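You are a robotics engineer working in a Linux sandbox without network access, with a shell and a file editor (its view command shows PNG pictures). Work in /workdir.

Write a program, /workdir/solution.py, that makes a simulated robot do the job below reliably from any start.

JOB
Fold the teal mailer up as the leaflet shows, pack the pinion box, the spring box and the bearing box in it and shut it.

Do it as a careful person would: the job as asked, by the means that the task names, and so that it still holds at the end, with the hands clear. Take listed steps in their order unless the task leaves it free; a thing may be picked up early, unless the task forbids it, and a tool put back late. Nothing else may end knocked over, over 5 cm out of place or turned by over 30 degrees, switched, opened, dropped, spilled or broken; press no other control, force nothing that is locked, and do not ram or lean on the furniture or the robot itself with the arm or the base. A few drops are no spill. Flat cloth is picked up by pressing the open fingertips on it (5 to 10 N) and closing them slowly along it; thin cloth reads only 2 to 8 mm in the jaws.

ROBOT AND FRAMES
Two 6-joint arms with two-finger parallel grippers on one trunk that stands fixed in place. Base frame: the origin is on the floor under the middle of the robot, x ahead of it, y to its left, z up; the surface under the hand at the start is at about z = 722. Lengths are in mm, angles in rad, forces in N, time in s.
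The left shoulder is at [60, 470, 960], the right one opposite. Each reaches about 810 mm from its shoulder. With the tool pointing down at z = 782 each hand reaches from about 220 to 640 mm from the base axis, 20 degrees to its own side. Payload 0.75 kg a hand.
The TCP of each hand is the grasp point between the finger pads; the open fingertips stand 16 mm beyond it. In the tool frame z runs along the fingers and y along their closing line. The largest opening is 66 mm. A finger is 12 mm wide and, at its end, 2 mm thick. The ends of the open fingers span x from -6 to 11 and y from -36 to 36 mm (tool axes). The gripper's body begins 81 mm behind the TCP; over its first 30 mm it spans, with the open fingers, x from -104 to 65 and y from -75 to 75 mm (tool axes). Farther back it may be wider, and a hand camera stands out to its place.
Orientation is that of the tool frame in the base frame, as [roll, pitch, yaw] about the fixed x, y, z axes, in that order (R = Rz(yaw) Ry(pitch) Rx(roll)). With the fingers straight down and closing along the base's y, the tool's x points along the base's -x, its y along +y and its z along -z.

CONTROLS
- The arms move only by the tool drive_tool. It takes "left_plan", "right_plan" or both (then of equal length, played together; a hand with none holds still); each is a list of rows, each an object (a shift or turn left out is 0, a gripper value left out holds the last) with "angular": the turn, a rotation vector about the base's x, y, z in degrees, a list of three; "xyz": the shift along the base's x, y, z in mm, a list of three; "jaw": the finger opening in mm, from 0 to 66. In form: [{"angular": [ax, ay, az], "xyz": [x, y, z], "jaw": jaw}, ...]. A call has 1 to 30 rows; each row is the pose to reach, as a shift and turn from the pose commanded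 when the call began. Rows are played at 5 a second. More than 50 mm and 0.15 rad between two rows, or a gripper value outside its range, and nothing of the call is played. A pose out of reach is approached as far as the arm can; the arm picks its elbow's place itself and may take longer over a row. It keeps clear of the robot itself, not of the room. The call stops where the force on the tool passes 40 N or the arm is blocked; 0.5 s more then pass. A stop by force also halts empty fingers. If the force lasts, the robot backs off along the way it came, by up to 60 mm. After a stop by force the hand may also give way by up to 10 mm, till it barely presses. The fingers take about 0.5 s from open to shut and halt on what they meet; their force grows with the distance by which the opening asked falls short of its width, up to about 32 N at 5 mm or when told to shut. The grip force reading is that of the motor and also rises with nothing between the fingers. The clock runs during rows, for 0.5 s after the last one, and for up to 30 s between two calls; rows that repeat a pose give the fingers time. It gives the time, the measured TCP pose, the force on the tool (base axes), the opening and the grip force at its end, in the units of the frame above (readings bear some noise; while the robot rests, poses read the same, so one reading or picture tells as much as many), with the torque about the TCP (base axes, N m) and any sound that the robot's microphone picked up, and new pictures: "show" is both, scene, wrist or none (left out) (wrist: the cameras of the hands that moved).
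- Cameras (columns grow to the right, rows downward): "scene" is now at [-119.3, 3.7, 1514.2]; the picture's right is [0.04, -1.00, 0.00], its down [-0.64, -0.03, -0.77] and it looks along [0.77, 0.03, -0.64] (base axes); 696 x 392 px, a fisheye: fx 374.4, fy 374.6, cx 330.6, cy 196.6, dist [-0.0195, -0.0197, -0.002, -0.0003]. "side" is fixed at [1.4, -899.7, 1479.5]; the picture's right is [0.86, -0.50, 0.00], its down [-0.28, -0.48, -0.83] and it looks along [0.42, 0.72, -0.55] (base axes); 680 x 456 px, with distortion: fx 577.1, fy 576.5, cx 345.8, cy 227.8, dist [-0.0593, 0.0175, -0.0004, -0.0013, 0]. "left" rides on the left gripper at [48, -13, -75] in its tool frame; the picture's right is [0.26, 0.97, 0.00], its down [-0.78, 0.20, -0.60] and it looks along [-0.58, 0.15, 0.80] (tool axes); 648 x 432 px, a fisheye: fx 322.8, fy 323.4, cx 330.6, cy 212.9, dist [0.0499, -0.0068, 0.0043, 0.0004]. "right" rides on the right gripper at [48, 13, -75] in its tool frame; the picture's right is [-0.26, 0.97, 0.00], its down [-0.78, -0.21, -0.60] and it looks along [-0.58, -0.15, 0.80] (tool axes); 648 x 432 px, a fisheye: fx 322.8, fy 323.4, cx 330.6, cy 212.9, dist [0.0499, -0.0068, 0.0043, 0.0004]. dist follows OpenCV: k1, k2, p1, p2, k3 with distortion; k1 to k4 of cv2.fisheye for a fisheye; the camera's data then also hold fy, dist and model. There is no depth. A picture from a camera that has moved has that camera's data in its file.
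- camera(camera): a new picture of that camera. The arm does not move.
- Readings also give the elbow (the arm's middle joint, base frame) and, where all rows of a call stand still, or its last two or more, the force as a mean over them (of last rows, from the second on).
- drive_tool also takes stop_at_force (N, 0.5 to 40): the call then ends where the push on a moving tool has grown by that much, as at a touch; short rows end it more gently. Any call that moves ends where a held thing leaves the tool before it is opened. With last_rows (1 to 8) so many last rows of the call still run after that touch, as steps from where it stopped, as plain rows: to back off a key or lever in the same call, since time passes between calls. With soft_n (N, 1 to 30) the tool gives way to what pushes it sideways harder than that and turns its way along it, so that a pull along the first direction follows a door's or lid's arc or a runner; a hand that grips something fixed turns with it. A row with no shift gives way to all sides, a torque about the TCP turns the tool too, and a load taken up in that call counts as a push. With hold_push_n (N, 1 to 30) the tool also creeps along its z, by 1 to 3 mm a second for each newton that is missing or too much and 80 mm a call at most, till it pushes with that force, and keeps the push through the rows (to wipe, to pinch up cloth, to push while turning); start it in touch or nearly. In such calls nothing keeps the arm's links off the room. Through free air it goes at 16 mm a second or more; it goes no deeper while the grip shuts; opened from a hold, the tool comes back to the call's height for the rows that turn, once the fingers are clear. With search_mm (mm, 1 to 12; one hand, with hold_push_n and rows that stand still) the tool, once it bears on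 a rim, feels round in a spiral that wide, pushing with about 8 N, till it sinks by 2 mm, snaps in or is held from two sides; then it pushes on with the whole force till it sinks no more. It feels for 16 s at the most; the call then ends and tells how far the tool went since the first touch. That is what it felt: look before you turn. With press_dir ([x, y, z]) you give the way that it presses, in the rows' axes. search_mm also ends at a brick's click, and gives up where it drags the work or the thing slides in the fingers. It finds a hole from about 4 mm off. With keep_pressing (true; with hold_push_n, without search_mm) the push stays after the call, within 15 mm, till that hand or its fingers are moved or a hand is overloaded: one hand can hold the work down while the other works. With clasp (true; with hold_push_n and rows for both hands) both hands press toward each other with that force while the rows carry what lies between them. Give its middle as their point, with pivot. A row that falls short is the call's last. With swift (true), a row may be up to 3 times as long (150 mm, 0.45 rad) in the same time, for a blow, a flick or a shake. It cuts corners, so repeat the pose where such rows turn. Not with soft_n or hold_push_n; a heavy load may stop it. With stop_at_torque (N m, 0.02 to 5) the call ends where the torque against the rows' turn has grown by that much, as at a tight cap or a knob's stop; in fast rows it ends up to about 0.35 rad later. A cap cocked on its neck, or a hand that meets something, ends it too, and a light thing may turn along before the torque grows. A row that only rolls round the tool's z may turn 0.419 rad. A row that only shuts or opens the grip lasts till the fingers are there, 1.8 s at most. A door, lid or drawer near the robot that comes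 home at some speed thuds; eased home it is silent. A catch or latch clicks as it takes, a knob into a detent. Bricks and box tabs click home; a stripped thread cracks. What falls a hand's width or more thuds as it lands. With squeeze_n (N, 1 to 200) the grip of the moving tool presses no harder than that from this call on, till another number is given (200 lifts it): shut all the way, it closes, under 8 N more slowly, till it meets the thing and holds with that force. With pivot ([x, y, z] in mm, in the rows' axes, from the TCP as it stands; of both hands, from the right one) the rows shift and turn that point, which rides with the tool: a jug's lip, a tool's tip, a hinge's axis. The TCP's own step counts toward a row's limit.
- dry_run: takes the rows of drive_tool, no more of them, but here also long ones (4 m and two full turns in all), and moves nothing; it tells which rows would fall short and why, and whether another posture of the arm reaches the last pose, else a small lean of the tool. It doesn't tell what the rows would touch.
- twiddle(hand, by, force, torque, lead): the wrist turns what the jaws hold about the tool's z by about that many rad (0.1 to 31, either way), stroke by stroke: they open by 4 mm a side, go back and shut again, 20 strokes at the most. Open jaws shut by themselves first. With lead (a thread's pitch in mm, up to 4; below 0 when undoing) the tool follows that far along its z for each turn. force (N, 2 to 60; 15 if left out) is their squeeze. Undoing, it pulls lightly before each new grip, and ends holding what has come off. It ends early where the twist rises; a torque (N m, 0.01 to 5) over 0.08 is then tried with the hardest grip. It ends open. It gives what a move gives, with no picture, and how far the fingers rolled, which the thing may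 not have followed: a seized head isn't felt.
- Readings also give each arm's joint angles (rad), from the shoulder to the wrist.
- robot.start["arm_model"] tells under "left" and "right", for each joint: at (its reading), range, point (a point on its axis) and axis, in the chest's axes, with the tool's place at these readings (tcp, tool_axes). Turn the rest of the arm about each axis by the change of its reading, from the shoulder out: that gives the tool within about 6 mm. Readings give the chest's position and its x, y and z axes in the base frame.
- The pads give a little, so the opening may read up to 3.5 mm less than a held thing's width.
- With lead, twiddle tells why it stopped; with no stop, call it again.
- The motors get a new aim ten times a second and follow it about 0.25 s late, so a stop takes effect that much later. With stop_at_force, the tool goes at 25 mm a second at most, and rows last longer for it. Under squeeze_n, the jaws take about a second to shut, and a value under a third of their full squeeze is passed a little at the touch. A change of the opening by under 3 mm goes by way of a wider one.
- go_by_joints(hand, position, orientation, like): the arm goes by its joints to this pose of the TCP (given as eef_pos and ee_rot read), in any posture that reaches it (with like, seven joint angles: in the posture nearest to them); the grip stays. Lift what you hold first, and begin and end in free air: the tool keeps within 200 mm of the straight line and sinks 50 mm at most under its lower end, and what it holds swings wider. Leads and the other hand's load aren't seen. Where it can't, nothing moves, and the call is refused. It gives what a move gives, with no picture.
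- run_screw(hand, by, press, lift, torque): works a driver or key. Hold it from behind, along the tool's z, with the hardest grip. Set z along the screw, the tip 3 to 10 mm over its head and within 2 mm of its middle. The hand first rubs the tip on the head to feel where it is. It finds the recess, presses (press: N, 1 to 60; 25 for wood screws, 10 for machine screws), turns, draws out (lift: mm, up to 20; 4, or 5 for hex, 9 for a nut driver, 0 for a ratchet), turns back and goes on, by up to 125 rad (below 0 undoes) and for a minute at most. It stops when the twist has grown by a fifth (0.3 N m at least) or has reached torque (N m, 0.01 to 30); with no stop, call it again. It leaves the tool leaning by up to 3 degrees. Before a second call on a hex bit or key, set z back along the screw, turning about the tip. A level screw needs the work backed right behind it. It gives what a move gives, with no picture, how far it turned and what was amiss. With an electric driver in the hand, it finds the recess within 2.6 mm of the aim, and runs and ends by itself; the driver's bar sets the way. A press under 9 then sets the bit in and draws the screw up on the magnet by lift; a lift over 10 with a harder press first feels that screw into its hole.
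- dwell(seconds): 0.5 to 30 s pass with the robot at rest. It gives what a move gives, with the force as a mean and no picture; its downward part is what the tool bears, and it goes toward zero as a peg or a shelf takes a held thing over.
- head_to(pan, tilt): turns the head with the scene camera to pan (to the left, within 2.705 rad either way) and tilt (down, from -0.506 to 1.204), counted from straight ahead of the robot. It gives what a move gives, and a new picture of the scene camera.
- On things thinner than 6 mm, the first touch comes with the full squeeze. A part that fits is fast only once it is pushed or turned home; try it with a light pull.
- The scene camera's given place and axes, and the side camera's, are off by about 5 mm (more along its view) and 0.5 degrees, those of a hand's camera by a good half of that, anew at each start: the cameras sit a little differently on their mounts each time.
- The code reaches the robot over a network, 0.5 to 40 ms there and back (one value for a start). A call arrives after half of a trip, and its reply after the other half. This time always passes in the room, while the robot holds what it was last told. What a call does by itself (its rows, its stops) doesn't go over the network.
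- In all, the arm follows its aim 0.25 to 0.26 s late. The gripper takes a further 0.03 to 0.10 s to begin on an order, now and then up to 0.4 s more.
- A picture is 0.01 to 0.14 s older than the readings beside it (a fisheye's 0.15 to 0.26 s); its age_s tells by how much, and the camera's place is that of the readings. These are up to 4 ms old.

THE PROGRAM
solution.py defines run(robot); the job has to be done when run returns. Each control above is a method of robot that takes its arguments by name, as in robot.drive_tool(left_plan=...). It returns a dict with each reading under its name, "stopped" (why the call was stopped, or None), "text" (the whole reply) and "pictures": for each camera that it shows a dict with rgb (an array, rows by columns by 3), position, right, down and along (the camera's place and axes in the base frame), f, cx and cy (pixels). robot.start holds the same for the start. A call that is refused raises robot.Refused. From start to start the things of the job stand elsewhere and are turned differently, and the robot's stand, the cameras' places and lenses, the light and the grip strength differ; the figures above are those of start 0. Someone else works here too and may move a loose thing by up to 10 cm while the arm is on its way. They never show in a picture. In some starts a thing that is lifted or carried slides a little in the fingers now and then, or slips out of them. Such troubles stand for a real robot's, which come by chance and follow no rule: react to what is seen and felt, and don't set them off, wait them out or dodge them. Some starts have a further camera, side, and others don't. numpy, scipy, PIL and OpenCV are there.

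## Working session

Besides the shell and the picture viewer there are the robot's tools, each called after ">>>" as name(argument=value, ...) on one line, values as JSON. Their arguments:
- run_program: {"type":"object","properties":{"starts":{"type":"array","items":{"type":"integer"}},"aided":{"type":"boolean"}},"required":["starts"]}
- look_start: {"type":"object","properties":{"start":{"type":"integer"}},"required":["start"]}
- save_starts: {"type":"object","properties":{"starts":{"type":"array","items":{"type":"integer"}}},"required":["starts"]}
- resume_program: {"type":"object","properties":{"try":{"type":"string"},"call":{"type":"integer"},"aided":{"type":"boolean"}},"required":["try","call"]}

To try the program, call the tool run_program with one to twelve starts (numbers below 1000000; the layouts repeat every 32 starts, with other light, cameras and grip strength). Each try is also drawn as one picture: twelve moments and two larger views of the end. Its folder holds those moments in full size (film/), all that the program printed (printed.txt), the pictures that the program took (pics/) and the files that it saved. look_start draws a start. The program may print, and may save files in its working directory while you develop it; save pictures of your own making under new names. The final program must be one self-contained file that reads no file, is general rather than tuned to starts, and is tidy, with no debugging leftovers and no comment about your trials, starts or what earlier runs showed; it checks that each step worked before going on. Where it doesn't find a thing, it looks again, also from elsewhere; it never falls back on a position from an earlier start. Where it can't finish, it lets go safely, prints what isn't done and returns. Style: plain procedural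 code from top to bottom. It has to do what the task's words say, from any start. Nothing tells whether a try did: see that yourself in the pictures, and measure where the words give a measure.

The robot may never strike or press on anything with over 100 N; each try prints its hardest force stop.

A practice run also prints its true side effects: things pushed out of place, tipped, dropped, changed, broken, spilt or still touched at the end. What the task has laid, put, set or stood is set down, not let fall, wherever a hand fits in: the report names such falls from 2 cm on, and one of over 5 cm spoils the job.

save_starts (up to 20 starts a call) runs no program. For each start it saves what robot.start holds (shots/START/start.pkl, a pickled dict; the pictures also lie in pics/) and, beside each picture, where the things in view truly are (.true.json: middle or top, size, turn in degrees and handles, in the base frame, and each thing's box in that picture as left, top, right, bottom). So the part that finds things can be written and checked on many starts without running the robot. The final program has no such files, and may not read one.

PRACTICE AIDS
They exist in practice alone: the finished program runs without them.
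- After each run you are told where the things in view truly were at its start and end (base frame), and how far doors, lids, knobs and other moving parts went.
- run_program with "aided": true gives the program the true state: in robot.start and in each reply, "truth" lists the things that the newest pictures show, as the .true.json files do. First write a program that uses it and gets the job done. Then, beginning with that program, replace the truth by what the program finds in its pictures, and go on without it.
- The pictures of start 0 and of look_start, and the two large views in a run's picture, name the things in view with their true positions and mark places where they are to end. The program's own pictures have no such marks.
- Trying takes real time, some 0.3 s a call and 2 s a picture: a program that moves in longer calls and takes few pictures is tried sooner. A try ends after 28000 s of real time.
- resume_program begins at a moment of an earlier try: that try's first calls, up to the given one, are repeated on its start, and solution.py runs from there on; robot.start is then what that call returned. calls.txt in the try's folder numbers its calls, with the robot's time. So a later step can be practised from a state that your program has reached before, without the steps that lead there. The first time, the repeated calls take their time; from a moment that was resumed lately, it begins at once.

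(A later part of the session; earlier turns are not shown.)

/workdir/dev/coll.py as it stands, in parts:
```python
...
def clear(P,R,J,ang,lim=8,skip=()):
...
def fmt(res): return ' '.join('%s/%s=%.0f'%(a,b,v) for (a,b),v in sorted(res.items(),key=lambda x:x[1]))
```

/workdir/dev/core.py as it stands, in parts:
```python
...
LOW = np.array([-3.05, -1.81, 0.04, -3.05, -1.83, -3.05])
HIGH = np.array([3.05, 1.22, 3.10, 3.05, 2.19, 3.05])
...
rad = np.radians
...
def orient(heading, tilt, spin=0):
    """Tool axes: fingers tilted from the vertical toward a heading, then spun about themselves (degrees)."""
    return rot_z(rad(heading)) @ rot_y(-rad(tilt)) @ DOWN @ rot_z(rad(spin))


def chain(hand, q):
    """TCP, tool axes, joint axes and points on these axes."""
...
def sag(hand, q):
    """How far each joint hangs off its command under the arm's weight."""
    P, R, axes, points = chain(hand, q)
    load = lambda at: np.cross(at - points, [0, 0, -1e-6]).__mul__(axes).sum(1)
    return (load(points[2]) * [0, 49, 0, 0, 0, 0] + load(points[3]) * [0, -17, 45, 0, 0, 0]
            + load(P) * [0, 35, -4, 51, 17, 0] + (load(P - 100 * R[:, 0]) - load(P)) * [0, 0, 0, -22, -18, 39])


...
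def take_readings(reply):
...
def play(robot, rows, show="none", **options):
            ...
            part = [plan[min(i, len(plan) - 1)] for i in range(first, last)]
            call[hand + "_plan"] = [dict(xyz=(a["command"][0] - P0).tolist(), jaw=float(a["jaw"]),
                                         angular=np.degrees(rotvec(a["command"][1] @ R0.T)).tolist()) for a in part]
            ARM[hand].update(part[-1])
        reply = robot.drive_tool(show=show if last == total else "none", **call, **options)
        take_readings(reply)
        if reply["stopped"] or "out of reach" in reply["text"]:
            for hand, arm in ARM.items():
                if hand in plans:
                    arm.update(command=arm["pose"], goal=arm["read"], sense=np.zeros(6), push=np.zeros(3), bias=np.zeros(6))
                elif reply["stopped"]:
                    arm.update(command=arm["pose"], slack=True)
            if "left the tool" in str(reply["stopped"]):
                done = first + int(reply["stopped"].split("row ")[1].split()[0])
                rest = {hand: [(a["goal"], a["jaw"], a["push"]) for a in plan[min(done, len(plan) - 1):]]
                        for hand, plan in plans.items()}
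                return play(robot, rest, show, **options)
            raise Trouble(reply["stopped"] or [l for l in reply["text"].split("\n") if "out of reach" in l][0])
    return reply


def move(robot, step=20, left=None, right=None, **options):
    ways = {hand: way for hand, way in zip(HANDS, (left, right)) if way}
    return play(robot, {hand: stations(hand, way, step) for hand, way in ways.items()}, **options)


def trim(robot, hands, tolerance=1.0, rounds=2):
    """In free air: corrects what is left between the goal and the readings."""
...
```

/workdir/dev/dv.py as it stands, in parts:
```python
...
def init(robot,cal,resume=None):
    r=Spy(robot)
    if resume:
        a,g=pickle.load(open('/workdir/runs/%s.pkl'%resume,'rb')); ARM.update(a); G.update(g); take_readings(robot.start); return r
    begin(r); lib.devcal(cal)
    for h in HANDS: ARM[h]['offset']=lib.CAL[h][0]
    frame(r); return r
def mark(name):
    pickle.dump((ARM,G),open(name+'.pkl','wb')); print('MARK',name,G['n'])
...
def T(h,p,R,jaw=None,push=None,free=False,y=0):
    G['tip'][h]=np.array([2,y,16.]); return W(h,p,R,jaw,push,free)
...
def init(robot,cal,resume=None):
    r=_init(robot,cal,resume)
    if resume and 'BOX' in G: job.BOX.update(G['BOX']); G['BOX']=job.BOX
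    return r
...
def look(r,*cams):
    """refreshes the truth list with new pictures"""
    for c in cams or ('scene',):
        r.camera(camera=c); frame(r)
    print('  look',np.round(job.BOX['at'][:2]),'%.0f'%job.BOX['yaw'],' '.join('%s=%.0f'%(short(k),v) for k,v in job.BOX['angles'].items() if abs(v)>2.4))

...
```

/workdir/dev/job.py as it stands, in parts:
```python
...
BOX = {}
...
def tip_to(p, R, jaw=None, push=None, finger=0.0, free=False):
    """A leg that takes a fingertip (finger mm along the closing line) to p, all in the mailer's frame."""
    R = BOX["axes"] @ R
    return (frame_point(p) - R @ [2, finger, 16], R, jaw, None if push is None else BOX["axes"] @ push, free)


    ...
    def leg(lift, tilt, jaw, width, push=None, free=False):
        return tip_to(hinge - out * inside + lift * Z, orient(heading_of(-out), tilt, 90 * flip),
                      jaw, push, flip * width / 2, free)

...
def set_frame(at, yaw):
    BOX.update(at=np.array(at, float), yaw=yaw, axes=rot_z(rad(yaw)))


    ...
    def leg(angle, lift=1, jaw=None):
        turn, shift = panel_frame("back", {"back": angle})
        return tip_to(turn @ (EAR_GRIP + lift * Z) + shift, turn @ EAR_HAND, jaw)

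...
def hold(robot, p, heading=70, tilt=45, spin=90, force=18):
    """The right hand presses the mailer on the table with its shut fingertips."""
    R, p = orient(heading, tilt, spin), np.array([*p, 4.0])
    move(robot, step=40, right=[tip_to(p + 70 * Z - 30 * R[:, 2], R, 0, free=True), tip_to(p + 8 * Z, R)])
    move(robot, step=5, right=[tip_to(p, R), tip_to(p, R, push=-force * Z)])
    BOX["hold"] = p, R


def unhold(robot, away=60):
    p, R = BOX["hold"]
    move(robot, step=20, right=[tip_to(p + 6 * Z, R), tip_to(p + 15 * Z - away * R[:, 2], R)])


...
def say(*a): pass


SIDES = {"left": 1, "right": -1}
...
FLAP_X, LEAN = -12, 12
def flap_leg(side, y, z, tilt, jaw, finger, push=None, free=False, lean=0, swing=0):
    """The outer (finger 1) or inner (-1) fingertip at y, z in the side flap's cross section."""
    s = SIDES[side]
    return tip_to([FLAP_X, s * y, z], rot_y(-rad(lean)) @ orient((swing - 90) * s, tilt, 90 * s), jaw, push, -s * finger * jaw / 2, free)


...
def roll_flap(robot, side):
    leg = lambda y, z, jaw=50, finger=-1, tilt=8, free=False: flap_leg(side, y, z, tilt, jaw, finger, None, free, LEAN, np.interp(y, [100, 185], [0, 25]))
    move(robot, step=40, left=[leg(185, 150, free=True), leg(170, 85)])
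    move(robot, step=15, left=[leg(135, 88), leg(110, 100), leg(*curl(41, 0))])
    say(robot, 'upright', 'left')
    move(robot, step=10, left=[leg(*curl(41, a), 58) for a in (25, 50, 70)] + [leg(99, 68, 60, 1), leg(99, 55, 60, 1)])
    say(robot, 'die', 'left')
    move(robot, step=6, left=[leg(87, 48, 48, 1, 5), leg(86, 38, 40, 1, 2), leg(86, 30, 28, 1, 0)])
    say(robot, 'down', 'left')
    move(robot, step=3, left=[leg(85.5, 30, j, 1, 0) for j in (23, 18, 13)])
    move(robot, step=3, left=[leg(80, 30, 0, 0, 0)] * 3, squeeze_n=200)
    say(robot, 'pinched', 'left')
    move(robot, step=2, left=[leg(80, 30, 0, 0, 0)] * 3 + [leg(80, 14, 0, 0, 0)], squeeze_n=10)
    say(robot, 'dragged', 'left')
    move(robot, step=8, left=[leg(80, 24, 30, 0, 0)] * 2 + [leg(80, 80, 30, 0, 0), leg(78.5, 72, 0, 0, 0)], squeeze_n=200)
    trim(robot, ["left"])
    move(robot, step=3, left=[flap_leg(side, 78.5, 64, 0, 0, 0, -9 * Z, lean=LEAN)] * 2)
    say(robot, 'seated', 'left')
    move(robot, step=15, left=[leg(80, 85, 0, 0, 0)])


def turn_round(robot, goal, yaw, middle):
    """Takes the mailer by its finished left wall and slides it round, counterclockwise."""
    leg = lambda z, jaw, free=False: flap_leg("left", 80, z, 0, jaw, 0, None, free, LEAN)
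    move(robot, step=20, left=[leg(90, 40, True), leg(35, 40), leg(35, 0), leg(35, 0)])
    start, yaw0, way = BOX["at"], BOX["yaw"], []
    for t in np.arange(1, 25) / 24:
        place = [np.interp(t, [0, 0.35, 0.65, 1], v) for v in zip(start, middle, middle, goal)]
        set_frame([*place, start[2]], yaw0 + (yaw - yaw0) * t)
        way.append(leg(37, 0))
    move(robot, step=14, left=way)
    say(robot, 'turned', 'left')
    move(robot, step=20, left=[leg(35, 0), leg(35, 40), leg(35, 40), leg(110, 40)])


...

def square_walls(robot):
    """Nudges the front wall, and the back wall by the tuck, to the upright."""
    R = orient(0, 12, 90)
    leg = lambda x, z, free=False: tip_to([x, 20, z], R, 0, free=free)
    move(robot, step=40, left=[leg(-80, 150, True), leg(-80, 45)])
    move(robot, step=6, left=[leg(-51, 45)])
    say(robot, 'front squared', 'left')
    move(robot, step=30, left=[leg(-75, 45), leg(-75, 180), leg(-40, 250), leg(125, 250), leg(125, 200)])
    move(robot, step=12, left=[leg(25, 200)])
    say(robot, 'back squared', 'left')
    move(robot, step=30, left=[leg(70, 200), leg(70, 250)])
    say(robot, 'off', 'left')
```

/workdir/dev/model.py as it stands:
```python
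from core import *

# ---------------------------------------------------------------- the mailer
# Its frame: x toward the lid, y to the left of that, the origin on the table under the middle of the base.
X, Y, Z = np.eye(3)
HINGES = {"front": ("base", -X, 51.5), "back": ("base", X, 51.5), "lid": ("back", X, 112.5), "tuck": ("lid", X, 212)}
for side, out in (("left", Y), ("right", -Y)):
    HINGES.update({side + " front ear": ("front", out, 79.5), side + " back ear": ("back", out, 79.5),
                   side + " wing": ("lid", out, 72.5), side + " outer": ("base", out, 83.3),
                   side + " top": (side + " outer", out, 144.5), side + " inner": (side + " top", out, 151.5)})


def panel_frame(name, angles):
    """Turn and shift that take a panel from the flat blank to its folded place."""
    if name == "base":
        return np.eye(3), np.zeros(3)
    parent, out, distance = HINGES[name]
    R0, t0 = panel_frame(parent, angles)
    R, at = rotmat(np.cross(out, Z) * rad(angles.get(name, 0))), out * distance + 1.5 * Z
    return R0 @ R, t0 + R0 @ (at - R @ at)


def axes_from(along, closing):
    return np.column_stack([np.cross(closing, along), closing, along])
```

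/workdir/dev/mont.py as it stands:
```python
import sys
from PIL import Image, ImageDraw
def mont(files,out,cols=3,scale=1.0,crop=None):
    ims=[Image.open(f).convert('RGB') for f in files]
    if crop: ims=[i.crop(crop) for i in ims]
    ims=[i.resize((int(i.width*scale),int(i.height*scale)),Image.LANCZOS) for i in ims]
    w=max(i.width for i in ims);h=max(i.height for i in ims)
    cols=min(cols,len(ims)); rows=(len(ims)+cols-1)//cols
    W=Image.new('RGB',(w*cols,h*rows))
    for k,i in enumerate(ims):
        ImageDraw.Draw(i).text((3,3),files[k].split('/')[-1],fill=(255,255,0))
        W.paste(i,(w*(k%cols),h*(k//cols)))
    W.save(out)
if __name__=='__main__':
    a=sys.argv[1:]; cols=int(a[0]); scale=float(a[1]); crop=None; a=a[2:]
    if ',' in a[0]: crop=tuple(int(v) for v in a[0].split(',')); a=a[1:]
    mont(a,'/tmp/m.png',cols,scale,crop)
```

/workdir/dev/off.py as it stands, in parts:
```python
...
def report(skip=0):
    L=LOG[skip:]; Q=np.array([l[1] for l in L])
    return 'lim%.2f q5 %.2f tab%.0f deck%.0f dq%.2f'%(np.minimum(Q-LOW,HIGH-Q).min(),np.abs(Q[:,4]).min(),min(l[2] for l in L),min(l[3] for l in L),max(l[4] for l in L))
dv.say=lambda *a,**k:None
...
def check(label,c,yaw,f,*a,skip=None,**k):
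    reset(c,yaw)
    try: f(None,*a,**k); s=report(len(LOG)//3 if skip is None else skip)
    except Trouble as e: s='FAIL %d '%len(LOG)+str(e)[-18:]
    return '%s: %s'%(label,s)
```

>>> resume_program(try="047_start7", call=157, aided=true)

```text
start 7: the program ran to its end; ended at 370 s after 15 calls; force stops 0; side effects: mailer right side is still touched; mailer right inner is still touched; mailer left roll is still touched; picture: runs/048_start7/film.png
truly, at the start (base frame, mm): teal mailer middle [361.0, 133.0, 723.0], turned -87.0 degrees; pinion box middle [329.0, -163.0, 734.0], turned -90.0 degrees; teal mailer inside top [365.0, 134.0, 725.0], turned -87.0 degrees; spring box middle [409.0, -164.0, 734.0], turned -90.0 degrees; bearing box middle [487.0, -165.0, 734.0], turned -90.0 degrees; order tray middle [409.0, -164.0, 728.0], turned -90.0 degrees; teal mailer right inner wall middle [372.0, -47.0, 723.0], turned to -0.0 degrees (shut 90.0, open 0.0); green club t-shirt middle [417.0, -344.0, 748.0], its own corners (two of the hem, then the upper outer ends) [[523.0, -395.0, 724.0], [429.0, -300.0, 724.0], [426.0, -331.0, 728.0], [461.0, -433.0, 723.0]], the middle of its top edge [351.0, -328.0, 726.0], 22% lying open; teal mailer right wall top middle [370.0, -14.0, 723.0], turned to -0.0 degrees (shut 90.0, open 0.0); teal mailer right outer wall middle [368.0, 20.0, 723.0], turned to -0.0 degrees (shut 90.0, open 0.0); teal mailer front wall middle [280.0, 129.0, 723.0], turned to 0.0 degrees (shut 90.0, open 0.0); teal mailer right back ear middle [448.0, 36.0, 723.0], turned to 0.0 degrees (shut 90.0, open 0.0); teal mailer right front ear middle [287.0, 27.0, 723.0], turned to -0.0 degrees (shut 90.0, open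 0.0); teal mailer left front ear middle [275.0, 231.0, 723.0], turned to -0.0 degrees (shut 90.0, open 0.0); teal mailer back wall middle [443.0, 138.0, 723.0], turned to -0.0 degrees (shut 90.0, open 0.0); teal mailer left outer wall middle [355.0, 247.0, 723.0], turned to -0.0 degrees (shut 90.0, open 0.0)
truly, at the end (base frame, mm): teal mailer middle [394.0, 110.0, 726.0], turned 87.0 degrees; pinion box middle [329.0, -163.0, 734.0], turned -90.0 degrees; teal mailer inside top [390.0, 111.0, 728.0], turned 87.0 degrees; spring box middle [409.0, -164.0, 734.0], turned -90.0 degrees; bearing box middle [487.0, -165.0, 734.0], turned -90.0 degrees; teal mailer left wall top middle [391.0, 29.0, 784.0], turned to 94.3 degrees (shut 90.0, open 0.0); teal mailer right front ear middle [428.0, 188.0, 759.0], turned to 89.6 degrees (shut 90.0, open 0.0); teal mailer right inner wall middle [398.0, 186.0, 762.0], turned to 112.3 degrees (shut 90.0, open 0.0); teal mailer right outer wall middle [398.0, 193.0, 760.0], turned to 90.1 degrees (shut 90.0, open 0.0); teal mailer right wall top middle [398.0, 188.0, 791.0], turned to 67.7 degrees (shut 90.0, open 0.0); teal mailer left inner wall middle [391.0, 34.0, 754.0], turned to 85.0 degrees (shut 90.0, open 0.0); teal mailer left outer wall middle [391.0, 27.0, 754.0], turned to 90.5 degrees (shut 90.0, open 0.0); teal mailer left front ear middle [421.0, 28.0, 754.0], turned to 90.2 degrees (shut 90.0, open 0.0); teal mailer right back ear middle [370.0, 191.0, 757.0], turned to 89.6 degrees (shut 90.0, open 0.0); teal mailer left back ear middle [362.0, 31.0, 752.0], turned to 90.1 degrees (shut 90.0, open 0.0); teal mailer left lid wing middle [342.0, 15.0, 834.0], turned to 0.9 degrees (shut 90.0, open 0.0)
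truly, parts that move: teal mailer right inner wall turns from 90 (shut) to 0 (open) degrees: -0 at the start, -0 to 112.3 on the way, 112.3 at the end; teal mailer right wall top turns from 90 (shut) to 0 (open) degrees: -0 at the start, -0.4 to 98.5 on the way, 67.7 at the end; teal mailer right outer wall turns from 90 (shut) to 0 (open) degrees: -0 at the start, -0 to 90.4 on the way, 90.1 at the end; teal mailer front wall turns from 90 (shut) to 0 (open) degrees: 0 at the start, 0 to 87 on the way, 86.9 at the end; teal mailer right back ear turns from 90 (shut) to 0 (open) degrees: 0 at the start, -31.4 to 148.2 on the way, 89.6 at the end; teal mailer right front ear turns from 90 (shut) to 0 (open) degrees: -0 at the start, -35.9 to 158.3 on the way, 89.6 at the end; teal mailer left front ear turns from 90 (shut) to 0 (open) degrees: -0 at the start, -0 to 90.2 on the way, 90.2 at the end; teal mailer back wall turns from 90 (shut) to 0 (open) degrees: -0 at the start, -0 to 91.3 on the way, 91.2 at the end
down [-13.4 -72.7  31.8] F [ 6 -6  5] j26 LWT=94 RFE=94 RIW=54 RWT=98 ROW=90 LIW=85 LOW=90 LFE=90 RBE=91 LBE=90 box(0,0,-0) 
MARK a 161
j [-12.4 -74.7  28.9] F [-8  6 -4] j22 LWT=94 RFE=92 RIW=62 ROW=90 RWT=98 LIW=85 LOW=90 LFE=90 RBE=90 LBE=90 box(0,0,-0) 
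3.8
j [-12.7 -75.8  28.7] F [-8  7 -3] j20 RFE=90 LWT=94 RIW=66 ROW=89 RWT=95 LIW=85 LOW=90 LFE=90 RBE=89 LBE=90 box(0,0,-0) 
12.5
j [-12.5 -77.8  29.9] F [-4  4 -3] j16 RFE=90 LWT=94 RIW=85 ROW=89 RWT=82 LIW=85 LOW=90 LFE=90 RBE=89 LBE=90 box(0,0,-0) 
17.9
pinch [-12.9 -81.1  30.4] F [-9  6 -1] j8 LWT=94 RFE=90 RIW=111 ROW=90 RWT=69 LIW=85 LOW=90 LFE=90 RBE=90 LBE=90 box(0,0,-0) 
20.1
pinch [-12.9 -81.1  30.4] F [-8  6 -2] j8 LWT=94 RFE=90 RIW=111 ROW=90 RWT=69 LIW=85 LOW=90 LFE=90 RBE=90 LBE=90 box(0,0,-0) 
20.9
pinch [-12.9 -81.1  30.5] F [-8  5 -2] j8 LWT=94 RFE=90 RIW=111 ROW=90 RWT=69 LIW=85 LOW=90 LFE=90 RBE=90 LBE=90 box(0,0,-0) 
20.2
  look [395. 109.] 177 LBE=90 RO=90 RFE=90 RT=69 front=87 LO=90 RI=111 LT=94 back=91 RBE=90 LI=85 RW=-15 LFE=90
up [-12.  -81.2  32.3] F [-6  6 -9] j8 LWT=94 RFE=90 RIW=111 ROW=90 RWT=69 LIW=85 LOW=90 LFE=90 RBE=90 LBE=90 box(0,0,-0) tilt[1]
up [-11.  -81.3  35.9] F [-10   7 -12] j8 LWT=94 RFE=90 RIW=112 ROW=90 RWT=68 LIW=85 LOW=90 LFE=90 RBE=90 LBE=90 box(1,-1,-0) tilt[2]
  look [394. 110.] 177 LBE=90 RO=90 RFE=90 RT=68 front=87 LO=90 RI=112 LT=94 back=91 RBE=90 LI=85 RW=-15 LFE=90
```

```bash
cd /workdir; python3 dev/mont.py 2 1 $(ls runs/048_start7/pics/*left.png | tail -2)
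```

```text
(no output)
```

View /tmp/m.png

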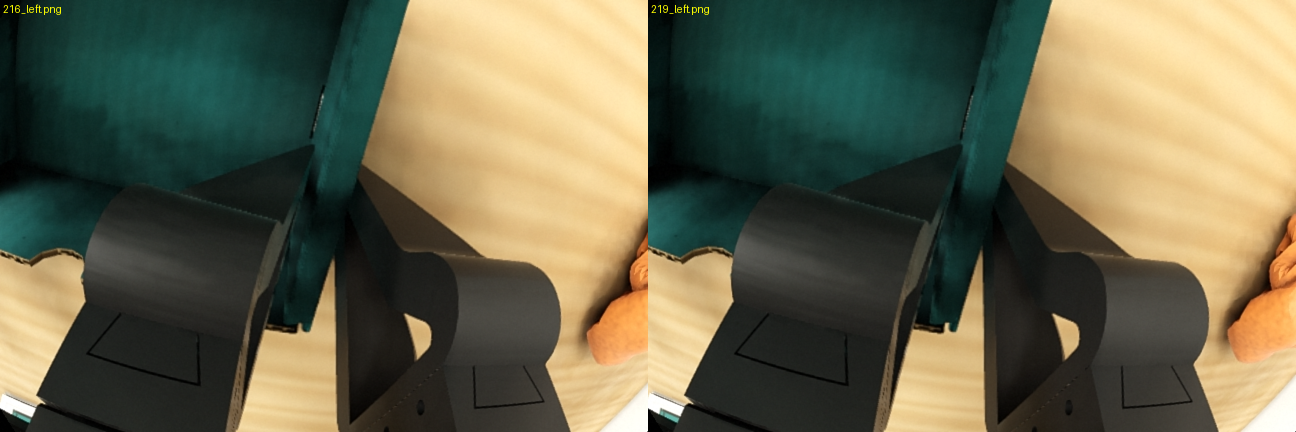

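```bash
cd /workdir
python3 - <<'E'
s=open('dev/job.py').read()
s=s.replace("""leg(86, 38, 40, 1, 2), leg(86, 30, 28, 1, 0)])""","""leg(86, 38, 40, 1, 2), leg(86, 29, 31, 1, 0), leg(86, 17, 31, 1, 0)])""")
s=s.replace("""    move(robot, step=3, left=[leg(85.5, 30, j, 1, 0) for j in (23, 18, 13)])
    move(robot, step=3, left=[leg(80, 30, 0, 0, 0)] * 3, squeeze_n=200)
    say(robot, 'pinched', 'left')
    move(robot, step=2, left=[leg(80, 30, 0, 0, 0)] * 3 + [leg(80, 14, 0, 0, 0)], squeeze_n=10)
""","""    move(robot, step=3, left=[leg(85.5, 18, j, 1, 0) for j in (25, 19, 13)])
    move(robot, step=3, left=[leg(80, 19, 0, 0, 0)] * 3, squeeze_n=200)
    say(robot, 'pinched', 'left')
    move(robot, step=2, left=[leg(80, 19, 0, 0, 0)] * 3 + [leg(80, 5, 0, 0, 0)], squeeze_n=10)
""")
open('dev/job.py','w').write(s)
E
cat > solution.py <<'E'
import sys; sys.path.insert(0,'/workdir/dev')
from dv import *
from job import *
from dv import say, trim
def run(robot):
    r=init(robot,7,'047_start7/e'); h='left'
    roll_flap(r,'right'); 
    move(r,step=40,left=[tip_to([-60,-190,200],orient(90,20,-90),66,free=True)]); unhold(r)
    move(r,step=40,right=[(np.array([330.,-200,950]),orient(60,30,90),0,None,True)]);
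    look(r,'side','left','scene'); mark('f')
E
```

```text
(no output)
```

>>> resume_program(try="047_start7", call=157, aided=true)

```text
start 7: the program ran to its end; ended at 382 s after 20 calls; force stops 0; side effects: none; picture: runs/049_start7/film.png
truly, at the start (base frame, mm): teal mailer middle [361.0, 133.0, 723.0], turned -87.0 degrees; pinion box middle [329.0, -163.0, 734.0], turned -90.0 degrees; teal mailer inside top [365.0, 134.0, 725.0], turned -87.0 degrees; spring box middle [409.0, -164.0, 734.0], turned -90.0 degrees; bearing box middle [487.0, -165.0, 734.0], turned -90.0 degrees; order tray middle [409.0, -164.0, 728.0], turned -90.0 degrees; teal mailer right inner wall middle [372.0, -47.0, 723.0], turned to -0.0 degrees (shut 90.0, open 0.0); green club t-shirt middle [417.0, -344.0, 748.0], its own corners (two of the hem, then the upper outer ends) [[523.0, -395.0, 724.0], [429.0, -300.0, 724.0], [426.0, -331.0, 728.0], [461.0, -433.0, 723.0]], the middle of its top edge [351.0, -328.0, 726.0], 22% lying open; teal mailer right wall top middle [370.0, -14.0, 723.0], turned to -0.0 degrees (shut 90.0, open 0.0); teal mailer right outer wall middle [368.0, 20.0, 723.0], turned to -0.0 degrees (shut 90.0, open 0.0); teal mailer front wall middle [280.0, 129.0, 723.0], turned to 0.0 degrees (shut 90.0, open 0.0); teal mailer right back ear middle [448.0, 36.0, 723.0], turned to 0.0 degrees (shut 90.0, open 0.0); teal mailer right front ear middle [287.0, 27.0, 723.0], turned to -0.0 degrees (shut 90.0, open 0.0); teal mailer left front ear middle [275.0, 231.0, 723.0], turned to -0.0 degrees (shut 90.0, open 0.0); teal mailer back wall middle [443.0, 138.0, 723.0], turned to -0.0 degrees (shut 90.0, open 0.0); teal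 mailer left outer wall middle [355.0, 247.0, 723.0], turned to -0.0 degrees (shut 90.0, open 0.0)
truly, at the end (base frame, mm): teal mailer middle [396.0, 107.0, 723.0], turned 86.0 degrees; pinion box middle [329.0, -163.0, 734.0], turned -90.0 degrees; teal mailer inside top [392.0, 107.0, 725.0], turned 86.0 degrees; spring box middle [409.0, -164.0, 734.0], turned -90.0 degrees; bearing box middle [487.0, -165.0, 734.0], turned -90.0 degrees; teal mailer right lid wing middle [349.0, 204.0, 835.0], turned to -15.4 degrees (shut 90.0, open 0.0); teal mailer right wall top middle [402.0, 187.0, 784.0], turned to 92.2 degrees (shut 90.0, open 0.0); teal mailer tuck flap middle [352.0, 110.0, 911.0], turned to 1.3 degrees (shut 90.0, open 0.0); teal mailer right front ear middle [432.0, 185.0, 754.0], turned to 89.4 degrees (shut 90.0, open 0.0); teal mailer right outer wall middle [402.0, 190.0, 754.0], turned to 89.5 degrees (shut 90.0, open 0.0); teal mailer right inner wall middle [402.0, 183.0, 755.0], turned to 87.1 degrees (shut 90.0, open 0.0); teal mailer left lid wing middle [341.0, 16.0, 834.0], turned to 0.9 degrees (shut 90.0, open 0.0); teal mailer lid middle [348.0, 111.0, 834.0], turned to 1.1 degrees (shut 90.0, open 0.0); order tray middle [409.0, -164.0, 728.0], turned -90.0 degrees; teal mailer front wall middle [449.0, 103.0, 754.0], turned to 86.9 degrees (shut 90.0, open 0.0); green club t-shirt middle [417.0, -344.0, 748.0], its own corners (two of the hem, then the upper outer ends) [[523.0, -395.0, 724.0], [429.0, -300.0, 724.0], [426.0, -331.0, 728.0], [461.0, -433.0, 723.0]], the middle of its top edge [351.0, -328.0, 726.0], 22% lying open
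truly, parts that move: teal mailer right inner wall turns from 90 (shut) to 0 (open) degrees: -0 at the start, -0 to 110.2 on the way, 87.1 at the end; teal mailer right wall top turns from 90 (shut) to 0 (open) degrees: -0 at the start, -0 to 98.3 on the way, 92.2 at the end; teal mailer right outer wall turns from 90 (shut) to 0 (open) degrees: -0 at the start, -0 to 90.4 on the way, 89.5 at the end; teal mailer front wall turns from 90 (shut) to 0 (open) degrees: 0 at the start, 0 to 86.9 on the way, 86.9 at the end; teal mailer right back ear turns from 90 (shut) to 0 (open) degrees: 0 at the start, 0 to 89.9 on the way, 89.5 at the end; teal mailer right front ear turns from 90 (shut) to 0 (open) degrees: -0 at the start, -0 to 94.5 on the way, 89.4 at the end; teal mailer left front ear turns from 90 (shut) to 0 (open) degrees: -0 at the start, -0 to 90 on the way, 89.4 at the end; teal mailer back wall turns from 90 (shut) to 0 (open) degrees: -0 at the start, -0 to 91.2 on the way, 91.2 at the end
upright [ -10.8 -111.   106.3] F [ 6 -4 -2] j50 LWT=94 RIW=16 LIW=85 LOW=90 LFE=90 LBE=90 RWT=35 RLW=-15 FW=87 ROW=67 box(0,0,-0) 
die [-13.  -68.2  58.8] F [-2  2  5] j60 LWT=94 RIW=32 RWT=73 LIW=85 LOW=90 LFE=90 RFE=94 ROW=80 LBE=90 RBE=89 box(0,0,-0) 
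down [-13.7 -70.6  17.4] F [ 1 -2  4] j30 RFE=93 LWT=94 RIW=58 ROW=90 RWT=98 LIW=85 LOW=90 LFE=90 RBE=90 LBE=90 FW=87 box(0,0,-0) 
   NOTE 162 stopped in row 3 (left hand): the held thing left the tool; the commanded pose is now the measured one
   NOTE 163 stopped in row 1 (left hand): the held thing left the tool; the commanded pose is now the measured one
pinched [-15.  -79.3  24.1] F [-11   7  -2] j8 RFE=90 LWT=94 RIW=110 ROW=90 RWT=70 LIW=85 LOW=90 LFE=90 RBE=90 LBE=90 box(-0,1,-0) tilt[1]
dragged [-16.6 -79.3  19.5] F [ 7 -6 14] j9 RFE=90 LWT=94 RIW=101 ROW=90 RWT=79 LIW=85 LOW=90 LFE=90 RBE=90 LBE=90 box(-1,1,-1) 
   NOTE 167 heard: click
   trim left [-7.1  4.1 -8.9] -> [0.9 0.2 0.2] [ 4. 13. 17. -3. -5.  2.]
seated [-11.4 -77.7  65. ] F [-5  3 15] j0 LWT=94 RWT=90 LIW=85 LOW=90 LFE=89 RIW=89 ROW=90 RFE=90 LBE=90 RBE=90 RLW=-15 box(-1,2,-1) 
  look [396. 107.] 176 LBE=90 RO=90 RFE=89 RT=92 front=87 LO=90 RI=87 LT=94 back=91 RBE=90 LI=85 RW=-15 LFE=90
MARK f 177
```

```bash
cd /workdir
python3 - <<'E'
s=open('dev/core.py').read()
s=s.replace("""                if hand in plans:
                    arm.update(command=arm["pose"], goal=arm["read"], sense=np.zeros(6), push=np.zeros(3), bias=np.zeros(6))
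                elif reply["stopped"]:
                    arm.update(command=arm["pose"], slack=True)
""","""                held = chain(hand, arm["read"] - sag(hand, arm["read"]))[:2]
                if hand in plans:
                    arm.update(command=held, goal=arm["read"], sense=np.zeros(6), push=np.zeros(3), bias=np.zeros(6))
                elif reply["stopped"]:
                    arm.update(command=held, slack=True)
""")
open('dev/core.py','w').write(s)
s=open('dev/job.py').read()
a=s.index('def turn_round'); b=s.index('def square_walls')
s=s[:a]+'''def turn_round(robot, side, goal, yaw, middle):
    """Takes the mailer by a finished side wall and slides it round."""
    leg = lambda z, jaw, free=False: flap_leg(side, 80, z, 0, jaw, 0, None, free, LEAN)
    move(robot, step=20, left=[leg(90, 40, True), leg(35, 40), leg(35, 0), leg(35, 0)])
    start, yaw0, way = BOX["at"], BOX["yaw"], []
    for t in np.arange(1, 25) / 24:
        place = [np.interp(t, [0, 0.35, 0.65, 1], v) for v in zip(start, middle, middle, goal)]
        set_frame([*place, start[2]], yaw0 + (yaw - yaw0) * t)
        way.append(leg(37, 0))
    move(robot, step=14, left=way)
    say(robot, 'turned', 'left')
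    move(robot, step=20, left=[leg(35, 0), leg(35, 40), leg(35, 40), leg(110, 40)])


def hold_by_wall(robot, side="left", hand="right", y=60, force=26, tilt=62, x=-12):
    """A hand lays its shut fingers on a finished side wall and presses."""
    s = SIDES[side]
    R, p = orient(-90 * s, tilt, 90 * s), np.array([x, s * y, 65.0])
    move(robot, step=40, **{hand: [tip_to(p + [0, 30 * s, 50], R, 0, free=True), tip_to(p + 8 * Z, R)]})
    trim(robot, [hand], 2)
    move(robot, step=5, **{hand: [tip_to(p, R), tip_to(p, R, push=-force * Z)]})
    BOX["hold"] = p, R, hand


'''+s[b:]+'''

def wing_leg(side, angle, radius=33, away=0.0, free=False, jaw=None):
    """The front finger's tip on a lid wing's outer face, the other finger behind the lid."""
    s, a = SIDES[side], rad(angle)
    jaw = np.interp(angle, [90, 120, 150], [52, 44, 24]) if jaw is None else jaw
    p = np.array([51.5 - radius * np.sin(a) + 2 * np.cos(a), s * (72.5 + radius * np.cos(a) + 2 * np.sin(a)), 108])
    return tip_to(p + away * np.array([0, s * 0.8, 0.6]), orient(-90 * s, 55, 90 * s), jaw, None, -s * jaw / 2, free)


def fold_wing(robot, side, hand):
    leg = lambda *a, **k: wing_leg(side, *a, **k)
    move(robot, step=40, **{hand: [leg(-65, 44, 70, True), leg(-65, 44)]})
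    trim(robot, [hand], 2)
    move(robot, step=12, **{hand: [leg(a) for a in (-30, 0, 30, 60, 90)]})
    say(robot, 'wing 90', hand)
    move(robot, step=8, **{hand: [leg(a) for a in (110, 130, 150)]})
    say(robot, 'wing 150', hand)
    move(robot, step=8, **{hand: [leg(165, 31, jaw=11)] * 3})
    say(robot, 'wing pinched', hand)
    take_readings(robot.dwell(seconds=15))
    move(robot, step=12, **{hand: [leg(a) for a in (150, 120, 90, 65)] + [leg(65, 33, 70)]})
    say(robot, 'wing done', hand)
'''
s=s.replace('''    BOX["hold"] = p, R


def unhold(robot, away=60):
    p, R = BOX["hold"]
    move(robot, step=20, right=[tip_to(p + 6 * Z, R), tip_to(p + 15 * Z - away * R[:, 2], R)])''','''    BOX["hold"] = p, R, "right"


def unhold(robot, away=60):
    p, R, hand = (*BOX["hold"], "right")[:3]
    move(robot, step=20, **{hand: [tip_to(p + 6 * Z, R), tip_to(p + 15 * Z - away * R[:, 2], R)]})''')
open('dev/job.py','w').write(s)
import sys; sys.path.insert(0,'dev')
from off import *
from job import *
import json
t=json.load(open([f for f in __import__('glob').glob('shots/7/pics/*scene.true.json')+__import__('glob').glob('shots/7/*scene.true.json')][0]))
print([x for x in (t if isinstance(t,list) else t['things']) if 'inside' in x['name']])
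class RB:
    def dwell(s,**k): return None
job.take_readings=lambda r:None
for yaw in (0,15,25,360,375):
    print(check('turn %d'%yaw,(396,107),176,turn_round,'right',(385,85),yaw,(385,100),skip=12))
for c in ((385,60),(385,90),(400,75)):
  for yaw in (0,15,30):
    out=[]
    for side in SIDES:
        other='right' if side=='left' else 'left'
        out.append(check('wing '+side,c,yaw,lambda r:fold_wing(RB(),side,side)))
        out.append(check('hold '+other,c,yaw,hold_by_wall,other,other,skip=-4))
    print(c,yaw,' | '.join(out))
R=wing_leg('left',0)[1]; print(BOX['axes'].T@R)
R=wing_leg('right',0)[1]; print(BOX['axes'].T@R)
E
```

```text
[{'name': 'teal mailer inside', 'top': [365.0, 134.0, 725.0], 'size': [122.0, 76.0], 'yaw': -87.0}]
turn 0: lim0.08 q5 1.00 tab121 deck46 dq0.06
turn 15: lim0.08 q5 1.13 tab121 deck67 dq0.05
turn 25: lim0.07 q5 1.14 tab121 deck86 dq0.09
turn 360: FAIL 16 h [307.  76. 774.]
turn 375: FAIL 16 h [307.  74. 774.]
(385, 60) 0 wing left: lim0.38 q5 0.81 tab105 deck108 dq0.07 | hold right: lim0.46 q5 0.76 tab43 deck77 dq0.07 | wing right: lim0.16 q5 0.67 tab105 deck108 dq0.08 | hold left: lim0.57 q5 0.93 tab43 deck77 dq0.08
(385, 60) 15 wing left: lim0.49 q5 0.60 tab105 deck64 dq0.09 | hold right: lim0.35 q5 0.96 tab43 deck120 dq0.06 | wing right: FAIL 0 h [495.  -1. 860.] | hold left: lim0.63 q5 0.86 tab43 deck27 dq0.09
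(385, 60) 30 wing left: lim0.52 q5 0.45 tab105 deck47 dq0.14 | hold right: lim0.18 q5 1.23 tab43 deck169 dq0.05 | wing right: FAIL 0 h [535. -19. 902.] | hold left: lim0.66 q5 0.85 tab43 deck-6 dq0.10
(385, 90) 0 wing left: lim0.42 q5 0.85 tab105 deck108 dq0.06 | hold right: lim0.42 q5 0.72 tab43 deck77 dq0.08 | wing right: lim0.07 q5 0.64 tab105 deck108 dq0.09 | hold left: lim0.59 q5 0.97 tab43 deck77 dq0.08
(385, 90) 15 wing left: lim0.51 q5 0.65 tab105 deck64 dq0.09 | hold right: lim0.31 q5 0.94 tab43 deck120 dq0.06 | wing right: FAIL 0 h [509. -25. 902.] | hold left: lim0.65 q5 0.91 tab43 deck27 dq0.09
(385, 90) 30 wing left: lim0.52 q5 0.50 tab105 deck47 dq0.15 | hold right: lim0.12 q5 1.22 tab43 deck169 dq0.05 | wing right: FAIL 0 h [535.  11. 902.] | hold left: lim0.65 q5 0.91 tab43 deck-6 dq0.10
(400, 75) 0 wing left: lim0.37 q5 0.84 tab105 deck122 dq0.06 | hold right: lim0.42 q5 0.74 tab43 deck92 dq0.07 | wing right: lim0.07 q5 0.68 tab105 deck122 dq0.09 | hold left: lim0.56 q5 0.95 tab43 deck92 dq0.07
(400, 75) 15 wing left: lim0.47 q5 0.63 tab105 deck75 dq0.09 | hold right: lim0.30 q5 0.97 tab43 deck135 dq0.06 | wing right: FAIL 0 h [524. -40. 902.] | hold left: lim0.63 q5 0.87 tab43 deck42 dq0.09
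(400, 75) 30 wing left: lim0.59 q5 0.47 tab105 deck50 dq0.14 | hold right: lim0.11 q5 1.26 tab43 deck184 dq0.05 | wing right: FAIL 0 h [550.  -4. 902.] | hold left: lim0.66 q5 0.86 tab43 deck3 dq0.10
[[ 1.   0.   0. ]
 [ 0.  -0.6 -0.8]
 [-0.   0.8 -0.6]]
[[ 1.  -0.   0. ]
 [-0.  -0.6  0.8]
 [-0.  -0.8 -0.6]]
```

```bash
cd /workdir; python3 - <<'E'
s=open('dev/job.py').read()
s=s.replace("orient(-90 * s, 55, 90 * s), jaw, None, -s * jaw / 2, free)","orient(-90 * s, 55, 0), jaw, None, -s * jaw / 2, free)")
s+='''

def pick(robot, at, heading, lean=20):
    """The right hand takes a small box across its width."""
    R = orient(heading, lean, 180)
    leg = lambda z, jaw, free=False: (np.array([*at[:2], z]) - R @ [2, 0, 16], R, jaw, None, free)
    move(robot, step=40, right=[leg(at[2] + 70, 66, True), leg(at[2] + 22, 66)])
    trim(robot, ["right"])
    move(robot, step=10, right=[leg(at[2] - 3, 66), leg(at[2] - 3, 66), leg(at[2] - 3, 0)], squeeze_n=15)
    say(robot, 'picked', 'right')
    move(robot, step=20, right=[leg(at[2] + 130, 0)])


def place(robot, floor, lean=20):
    R = orient(0, lean, 180)
    leg = lambda x, z, jaw=None, free=False: tip_to([x, 0, z], R, jaw, free=free)
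    move(robot, step=25, right=[leg(-25, 130), leg(0, 90), leg(4, floor + 25)])
    trim(robot, ["right"])
    move(robot, step=5, right=[leg(4, floor + 4)] * 2)
    say(robot, 'set', 'right')
    move(robot, step=20, right=[leg(4, floor + 4, 62)] * 2 + [leg(0, 90), leg(-25, 130)], squeeze_n=200)
'''
open('dev/job.py','w').write(s)
s=open('dev/off.py').read()
s=s.replace("return 'lim%.2f q5","return 'q%d '%(1+np.minimum(Q-LOW,HIGH-Q).min(0).argmin())+'lim%.2f q5")
open('dev/off.py','w').write(s)
import sys; sys.path.insert(0,'dev')
from off import *
from job import *
class RB:
    def dwell(s,**k): return None
job.take_readings=lambda r:None
for yaw in (0,15):
    print(check('turn %d'%yaw,(396,107),176,turn_round,'right',(385,85),yaw,(385,100),skip=12))
for c in ((385,60),(385,90),(400,75)):
  for yaw in (0,10):
    out=[]
    for side in SIDES:
        out.append(check('wing '+side,c,yaw,lambda r:fold_wing(RB(),side,side)))
    for sp in (180,):
        out.append(check('pack',c,yaw,lambda r:(pick(r,[490,-165,734],90),place(r,3)),skip=8))
    print(c,yaw,' | '.join(out))
for at in ([270,-66,734],[590,-66,734],[590,-193,734],[270,-193,734]):
    print(at,[check('pick%d'%hd,(385,70),0,pick,at,hd,skip=8) for hd in (90,70,110)])
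E
python3 - <<'E'
import json,glob,numpy as np
for s in range(32):
    f=glob.glob('/workdir/shots/%d/pics/*scene.true.json'%s)[0]; t=json.load(open(f)); t=t if isinstance(t,list) else t['things']
    print(s,[(x['name'][:3],x['centre'][:2],x['yaw']) for x in t if x['name'].endswith(' box') and x['name'][:3] in('pin','bea')],end='; ' if s%2==0 else '\n')
E
```

```text
turn 0: q2 lim0.08 q5 1.00 tab121 deck46 dq0.06
turn 15: q2 lim0.08 q5 1.13 tab121 deck67 dq0.05
(385, 60) 0 wing left: q2 lim0.52 q5 0.83 tab111 deck174 dq0.12 | wing right: q2 lim0.38 q5 0.70 tab111 deck174 dq0.12 | pack: FAIL 29 h [426. -64. 873.]
(385, 60) 10 wing left: q2 lim0.64 q5 0.69 tab111 deck136 dq0.12 | wing right: q2 lim0.20 q5 0.89 tab111 deck195 dq0.11 | pack: FAIL 29 h [416. -50. 872.]
(385, 90) 0 wing left: q2 lim0.54 q5 0.87 tab111 deck174 dq0.12 | wing right: q2 lim0.33 q5 0.67 tab111 deck174 dq0.12 | pack: FAIL 29 h [426. -50. 873.]
(385, 90) 10 wing left: q6 lim0.64 q5 0.74 tab111 deck136 dq0.12 | wing right: q2 lim0.11 q5 0.88 tab111 deck195 dq0.12 | pack: FAIL 29 h [427. -54. 873.]
(400, 75) 0 wing left: q2 lim0.50 q5 0.86 tab111 deck189 dq0.12 | wing right: q2 lim0.31 q5 0.71 tab111 deck189 dq0.12 | pack: FAIL 29 h [433. -57. 873.]
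(400, 75) 10 wing left: q2 lim0.62 q5 0.72 tab111 deck151 dq0.12 | wing right: q2 lim0.08 q5 0.91 tab111 deck210 dq0.12 | pack: FAIL 29 h [424. -42. 872.]
[270, -66, 734] ['pick90: q2 lim0.64 q5 0.37 tab75 deck16 dq0.09', 'pick70: q6 lim0.13 q5 0.26 tab75 deck-1 dq0.11', 'pick110: q2 lim0.60 q5 0.54 tab75 deck25 dq0.08']
[590, -66, 734] ['pick90: FAIL 0 h [590. -73. 818.]', 'pick70: FAIL 0 h [587. -73. 818.]', 'pick110: FAIL 0 h [593. -73. 818.]']
[590, -193, 734] ['pick90: q2 lim0.15 q5 1.06 tab75 deck243 dq0.06', 'pick70: q2 lim0.24 q5 0.85 tab75 deck208 dq0.07', 'pick110: FAIL 14  593. -200.  754.]']
[270, -193, 734] ['pick90: q3 lim0.76 q5 0.29 tab75 deck16 dq0.17', 'pick70: q6 lim0.48 q5 0.13 tab75 deck-1 dq0.41', 'pick110: q2 lim0.77 q5 0.45 tab75 deck25 dq0.10']
0 [('pin', [366.0, -192.0], -84.0), ('bea', [523.0, -176.0], -84.0)]; 1 [('pin', [334.0, -127.0], -95.0), ('bea', [491.0, -140.0], -95.0)]
2 [('pin', [295.0, -134.0], -93.0), ('bea', [453.0, -141.0], -93.0)]; 3 [('pin', [360.0, -170.0], -90.0), ('bea', [518.0, -169.0], -90.0)]
4 [('pin', [352.0, -175.0], -96.0), ('bea', [509.0, -192.0], -96.0)]; 5 [('pin', [360.0, -139.0], -85.0), ('bea', [517.0, -125.0], -85.0)]
6 [('pin', [333.0, -97.0], -88.0), ('bea', [491.0, -93.0], -88.0)]; 7 [('pin', [329.0, -163.0], -90.0), ('bea', [487.0, -165.0], -90.0)]
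8 [('pin', [353.0, -134.0], -89.0), ('bea', [511.0, -130.0], -89.0)]; 9 [('pin', [385.0, -187.0], -72.0), ('bea', [535.0, -139.0], -72.0)]
10 [('pin', [337.0, -171.0], -94.0), ('bea', [495.0, -182.0], -94.0)]; 11 [('pin', [357.0, -136.0], -90.0), ('bea', [515.0, -136.0], -90.0)]
12 [('pin', [343.0, -190.0], -92.0), ('bea', [501.0, -195.0], -92.0)]; 13 [('pin', [266.0, -108.0], -94.0), ('bea', [424.0, -120.0], -94.0)]
14 [('pin', [491.0, -178.0], 92.0), ('bea', [333.0, -183.0], 92.0)]; 15 [('pin', [371.0, -190.0], -85.0), ('bea', [529.0, -176.0], -85.0)]
16 [('pin', [548.0, -104.0], 98.0), ('bea', [391.0, -126.0], 98.0)]; 17 [('pin', [277.0, -179.0], -86.0), ('bea', [434.0, -169.0], -86.0)]
18 [('pin', [403.0, -162.0], -89.0), ('bea', [561.0, -161.0], -89.0)]; 19 [('pin', [286.0, -186.0], -80.0), ('bea', [442.0, -159.0], -80.0)]
20 [('pin', [430.0, -85.0], -77.0), ('bea', [583.0, -48.0], -77.0)]; 21 [('pin', [294.0, -140.0], -94.0), ('bea', [452.0, -150.0], -94.0)]
22 [('pin', [379.0, -190.0], -84.0), ('bea', [537.0, -174.0], -84.0)]; 23 [('pin', [368.0, -125.0], -83.0), ('bea', [525.0, -106.0], -83.0)]
24 [('pin', [271.0, -81.0], -85.0), ('bea', [428.0, -66.0], -85.0)]; 25 [('pin', [271.0, -113.0], -87.0), ('bea', [429.0, -106.0], -87.0)]
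26 [('pin', [335.0, -178.0], -90.0), ('bea', [493.0, -177.0], -90.0)]; 27 [('pin', [317.0, -187.0], -76.0), ('bea', [471.0, -149.0], -76.0)]
28 [('pin', [402.0, -160.0], -96.0), ('bea', [559.0, -176.0], -96.0)]; 29 [('pin', [396.0, -86.0], -77.0), ('bea', [550.0, -50.0], -77.0)]
30 [('pin', [316.0, -82.0], -87.0), ('bea', [474.0, -73.0], -87.0)]; 31 [('pin', [279.0, -184.0], -78.0), ('bea', [434.0, -151.0], -78.0)]
```

```bash
cd /workdir; python3 - <<'E'
s=open('dev/job.py').read()
s=s.replace("""    move(robot, step=25, right=[leg(-25, 130), leg(0, 90), leg(4, floor + 25)])""","""    aside = np.array([350, -190, 900.0])
    move(robot, step=30, right=[(aside, None, None, None, False), (aside, BOX["axes"] @ R, None, None, True)])
    move(robot, step=25, right=[leg(-25, 130), leg(0, 90), leg(3, floor + 25)])""").replace("leg(4, floor + 4","leg(3, floor + 5").replace("lean=20","lean=18")
s+='''

def tuck_leg(lid, tuck, reach, tilt, jaw=66, push=None, free=False):
    """The front finger's tip on the tuck's outer face, the other finger over the lid."""
    turn, shift = panel_frame("tuck", {"back": 90, "lid": lid, "tuck": tuck})
    return tip_to(turn @ [212 + reach, 0, -1] + shift, orient(0, tilt, 90), jaw, push, -jaw / 2, free)
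'''
open('dev/job.py','w').write(s)
import sys; sys.path.insert(0,'dev')
from off import *
from job import *
import coll
for c in ((385,60),(385,90),(400,75)):
  for yaw in (0,10):
    print(c,yaw,check('pack',c,yaw,lambda r:(pick(r,[490,-165,734],90),place(r,3)),skip=8))
set_frame([0,0,0],0)
A={'back':90,'front':88}
for sd in SIDES: A.update({sd+' outer':90,sd+' top':90,sd+' inner':90,sd+' back ear':90,sd+' front ear':90})
for z in (8,24,40,90):
    P,R,J=tip_to([3,0,z],orient(0,18,180),48)[:3]; print('place',z,coll.fmt(coll.clear(P,R,J,A,lim=12)))
for a in (-30,0,30,60,90,110,130,150):
    P,R,J=wing_leg('left',a)[:3]; print('wing',a,coll.fmt(coll.clear(P,R,J,{**A,'left wing':a})))
A.update({'left wing':90,'right wing':90})
for st in ((0,0,30,0),(30,5,30,0),(60,10,30,0),(78,18,32,5),(72,40,38,25),(62,70,42,38),(53,95,42,38),(50,114,42,35),(55,113,40,20,56),(64,108,30,12,52),(75,101,18,2,50),(88,92,-3,-6,50)):
    P,R,J=tuck_leg(*st)[:3]; print(st,P+R@[2,-J/2,16],P+R@[2,J/2,16],coll.fmt(coll.clear(P,R,J,{**A,'lid':st[0],'tuck':st[1]},lim=10)))
E
```

```text
(385, 60) 0 pack: FAIL 84 h [381.  60. 745.]
(385, 60) 10 pack: q2 lim0.09 q5 0.77 tab79 deck46 dq0.19
(385, 90) 0 pack: FAIL 68 h [353.  90. 867.]
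(385, 90) 10 pack: FAIL 70 h [378.  89. 827.]
(400, 75) 0 pack: FAIL 68 h [368.  75. 867.]
(400, 75) 10 pack: FAIL 70 h [395.  74. 785.]
place 8 tip-/base=3 tip+/base=3 fin-/front=7 fin+/front=7 cam/lid=9
place 24 cam/lid=9
place 40 cam/lid=9
place 90 cam/tuck=9
wing -30 tip-/left wing=-2 fin-/left wing=1
wing 0 tip-/left wing=-3 fin-/left wing=-3
wing 30 fin-/left wing=-3 tip-/left wing=-2
wing 60 tip-/left wing=-1 fin-/left wing=2
wing 90 tip-/left wing=-0 fin-/left wing=6
wing 110 tip-/left wing=0 fin-/left wing=6
wing 130 tip-/left wing=1 fin-/left wing=5
wing 150 tip-/left wing=1 fin-/left wing=4 fin+/lid=4 tip+/lid=4 fin+/left wing=5 fin+/tuck=8
(0, 0, 30, 0) [ 54.   0. 192.] [120.   0. 192.] tip-/tuck=-4 fin-/tuck=-4
(30, 5, 30, 0) [-13.4   0.  174.7] [ 52.6   0.  174.7] tip-/tuck=-0 fin-/tuck=2
(60, 10, 30, 0) [-62.    0.  124.9] [  4.    0.  124.9] tip-/tuck=1 fin-/tuck=10
(78, 18, 32, 5) [-77.9   0.   82.3] [-12.2   0.   88.1] tip-/tuck=1
(72, 40, 38, 25) [-79.3   0.   81.3] [-19.5   0.  109.2] tip-/tuck=1
(62, 70, 42, 38) [-69.2   0.   83. ] [-17.2   0.  123.6] tip-/tuck=1
(53, 95, 42, 38) [-52.3   0.   88.1] [ -0.3   0.  128.7] tip-/tuck=2
(50, 114, 42, 35) [-38.7   0.   86.8] [ 15.4   0.  124.6] tip-/tuck=2
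(55, 113, 40, 20, 56) [-40.8   0.   81. ] [ 11.9   0.  100.1] tip-/tuck=1 tip+/lid=7 fin-/tuck=7
(64, 108, 30, 12, 52) [-44.6   0.   76.8] [ 6.3  0.  87.6] tip-/tuck=1 tip+/lid=2 fin-/tuck=5
(75, 101, 18, 2, 50) [-48.4   0.   70.5] [ 1.6  0.  72.2] tip+/lid=-3 tip-/tuck=1 fin-/tuck=2 fin-/lid=3 tip-/lid=6 fin+/lid=6 tip-/front=7
(88, 92, -3, -6, 50) [-50.4   0.   69. ] [-0.7  0.  63.7] tip+/lid=-2 tip-/lid=2 tip-/tuck=2 tip-/front=5 fin+/lid=9
```

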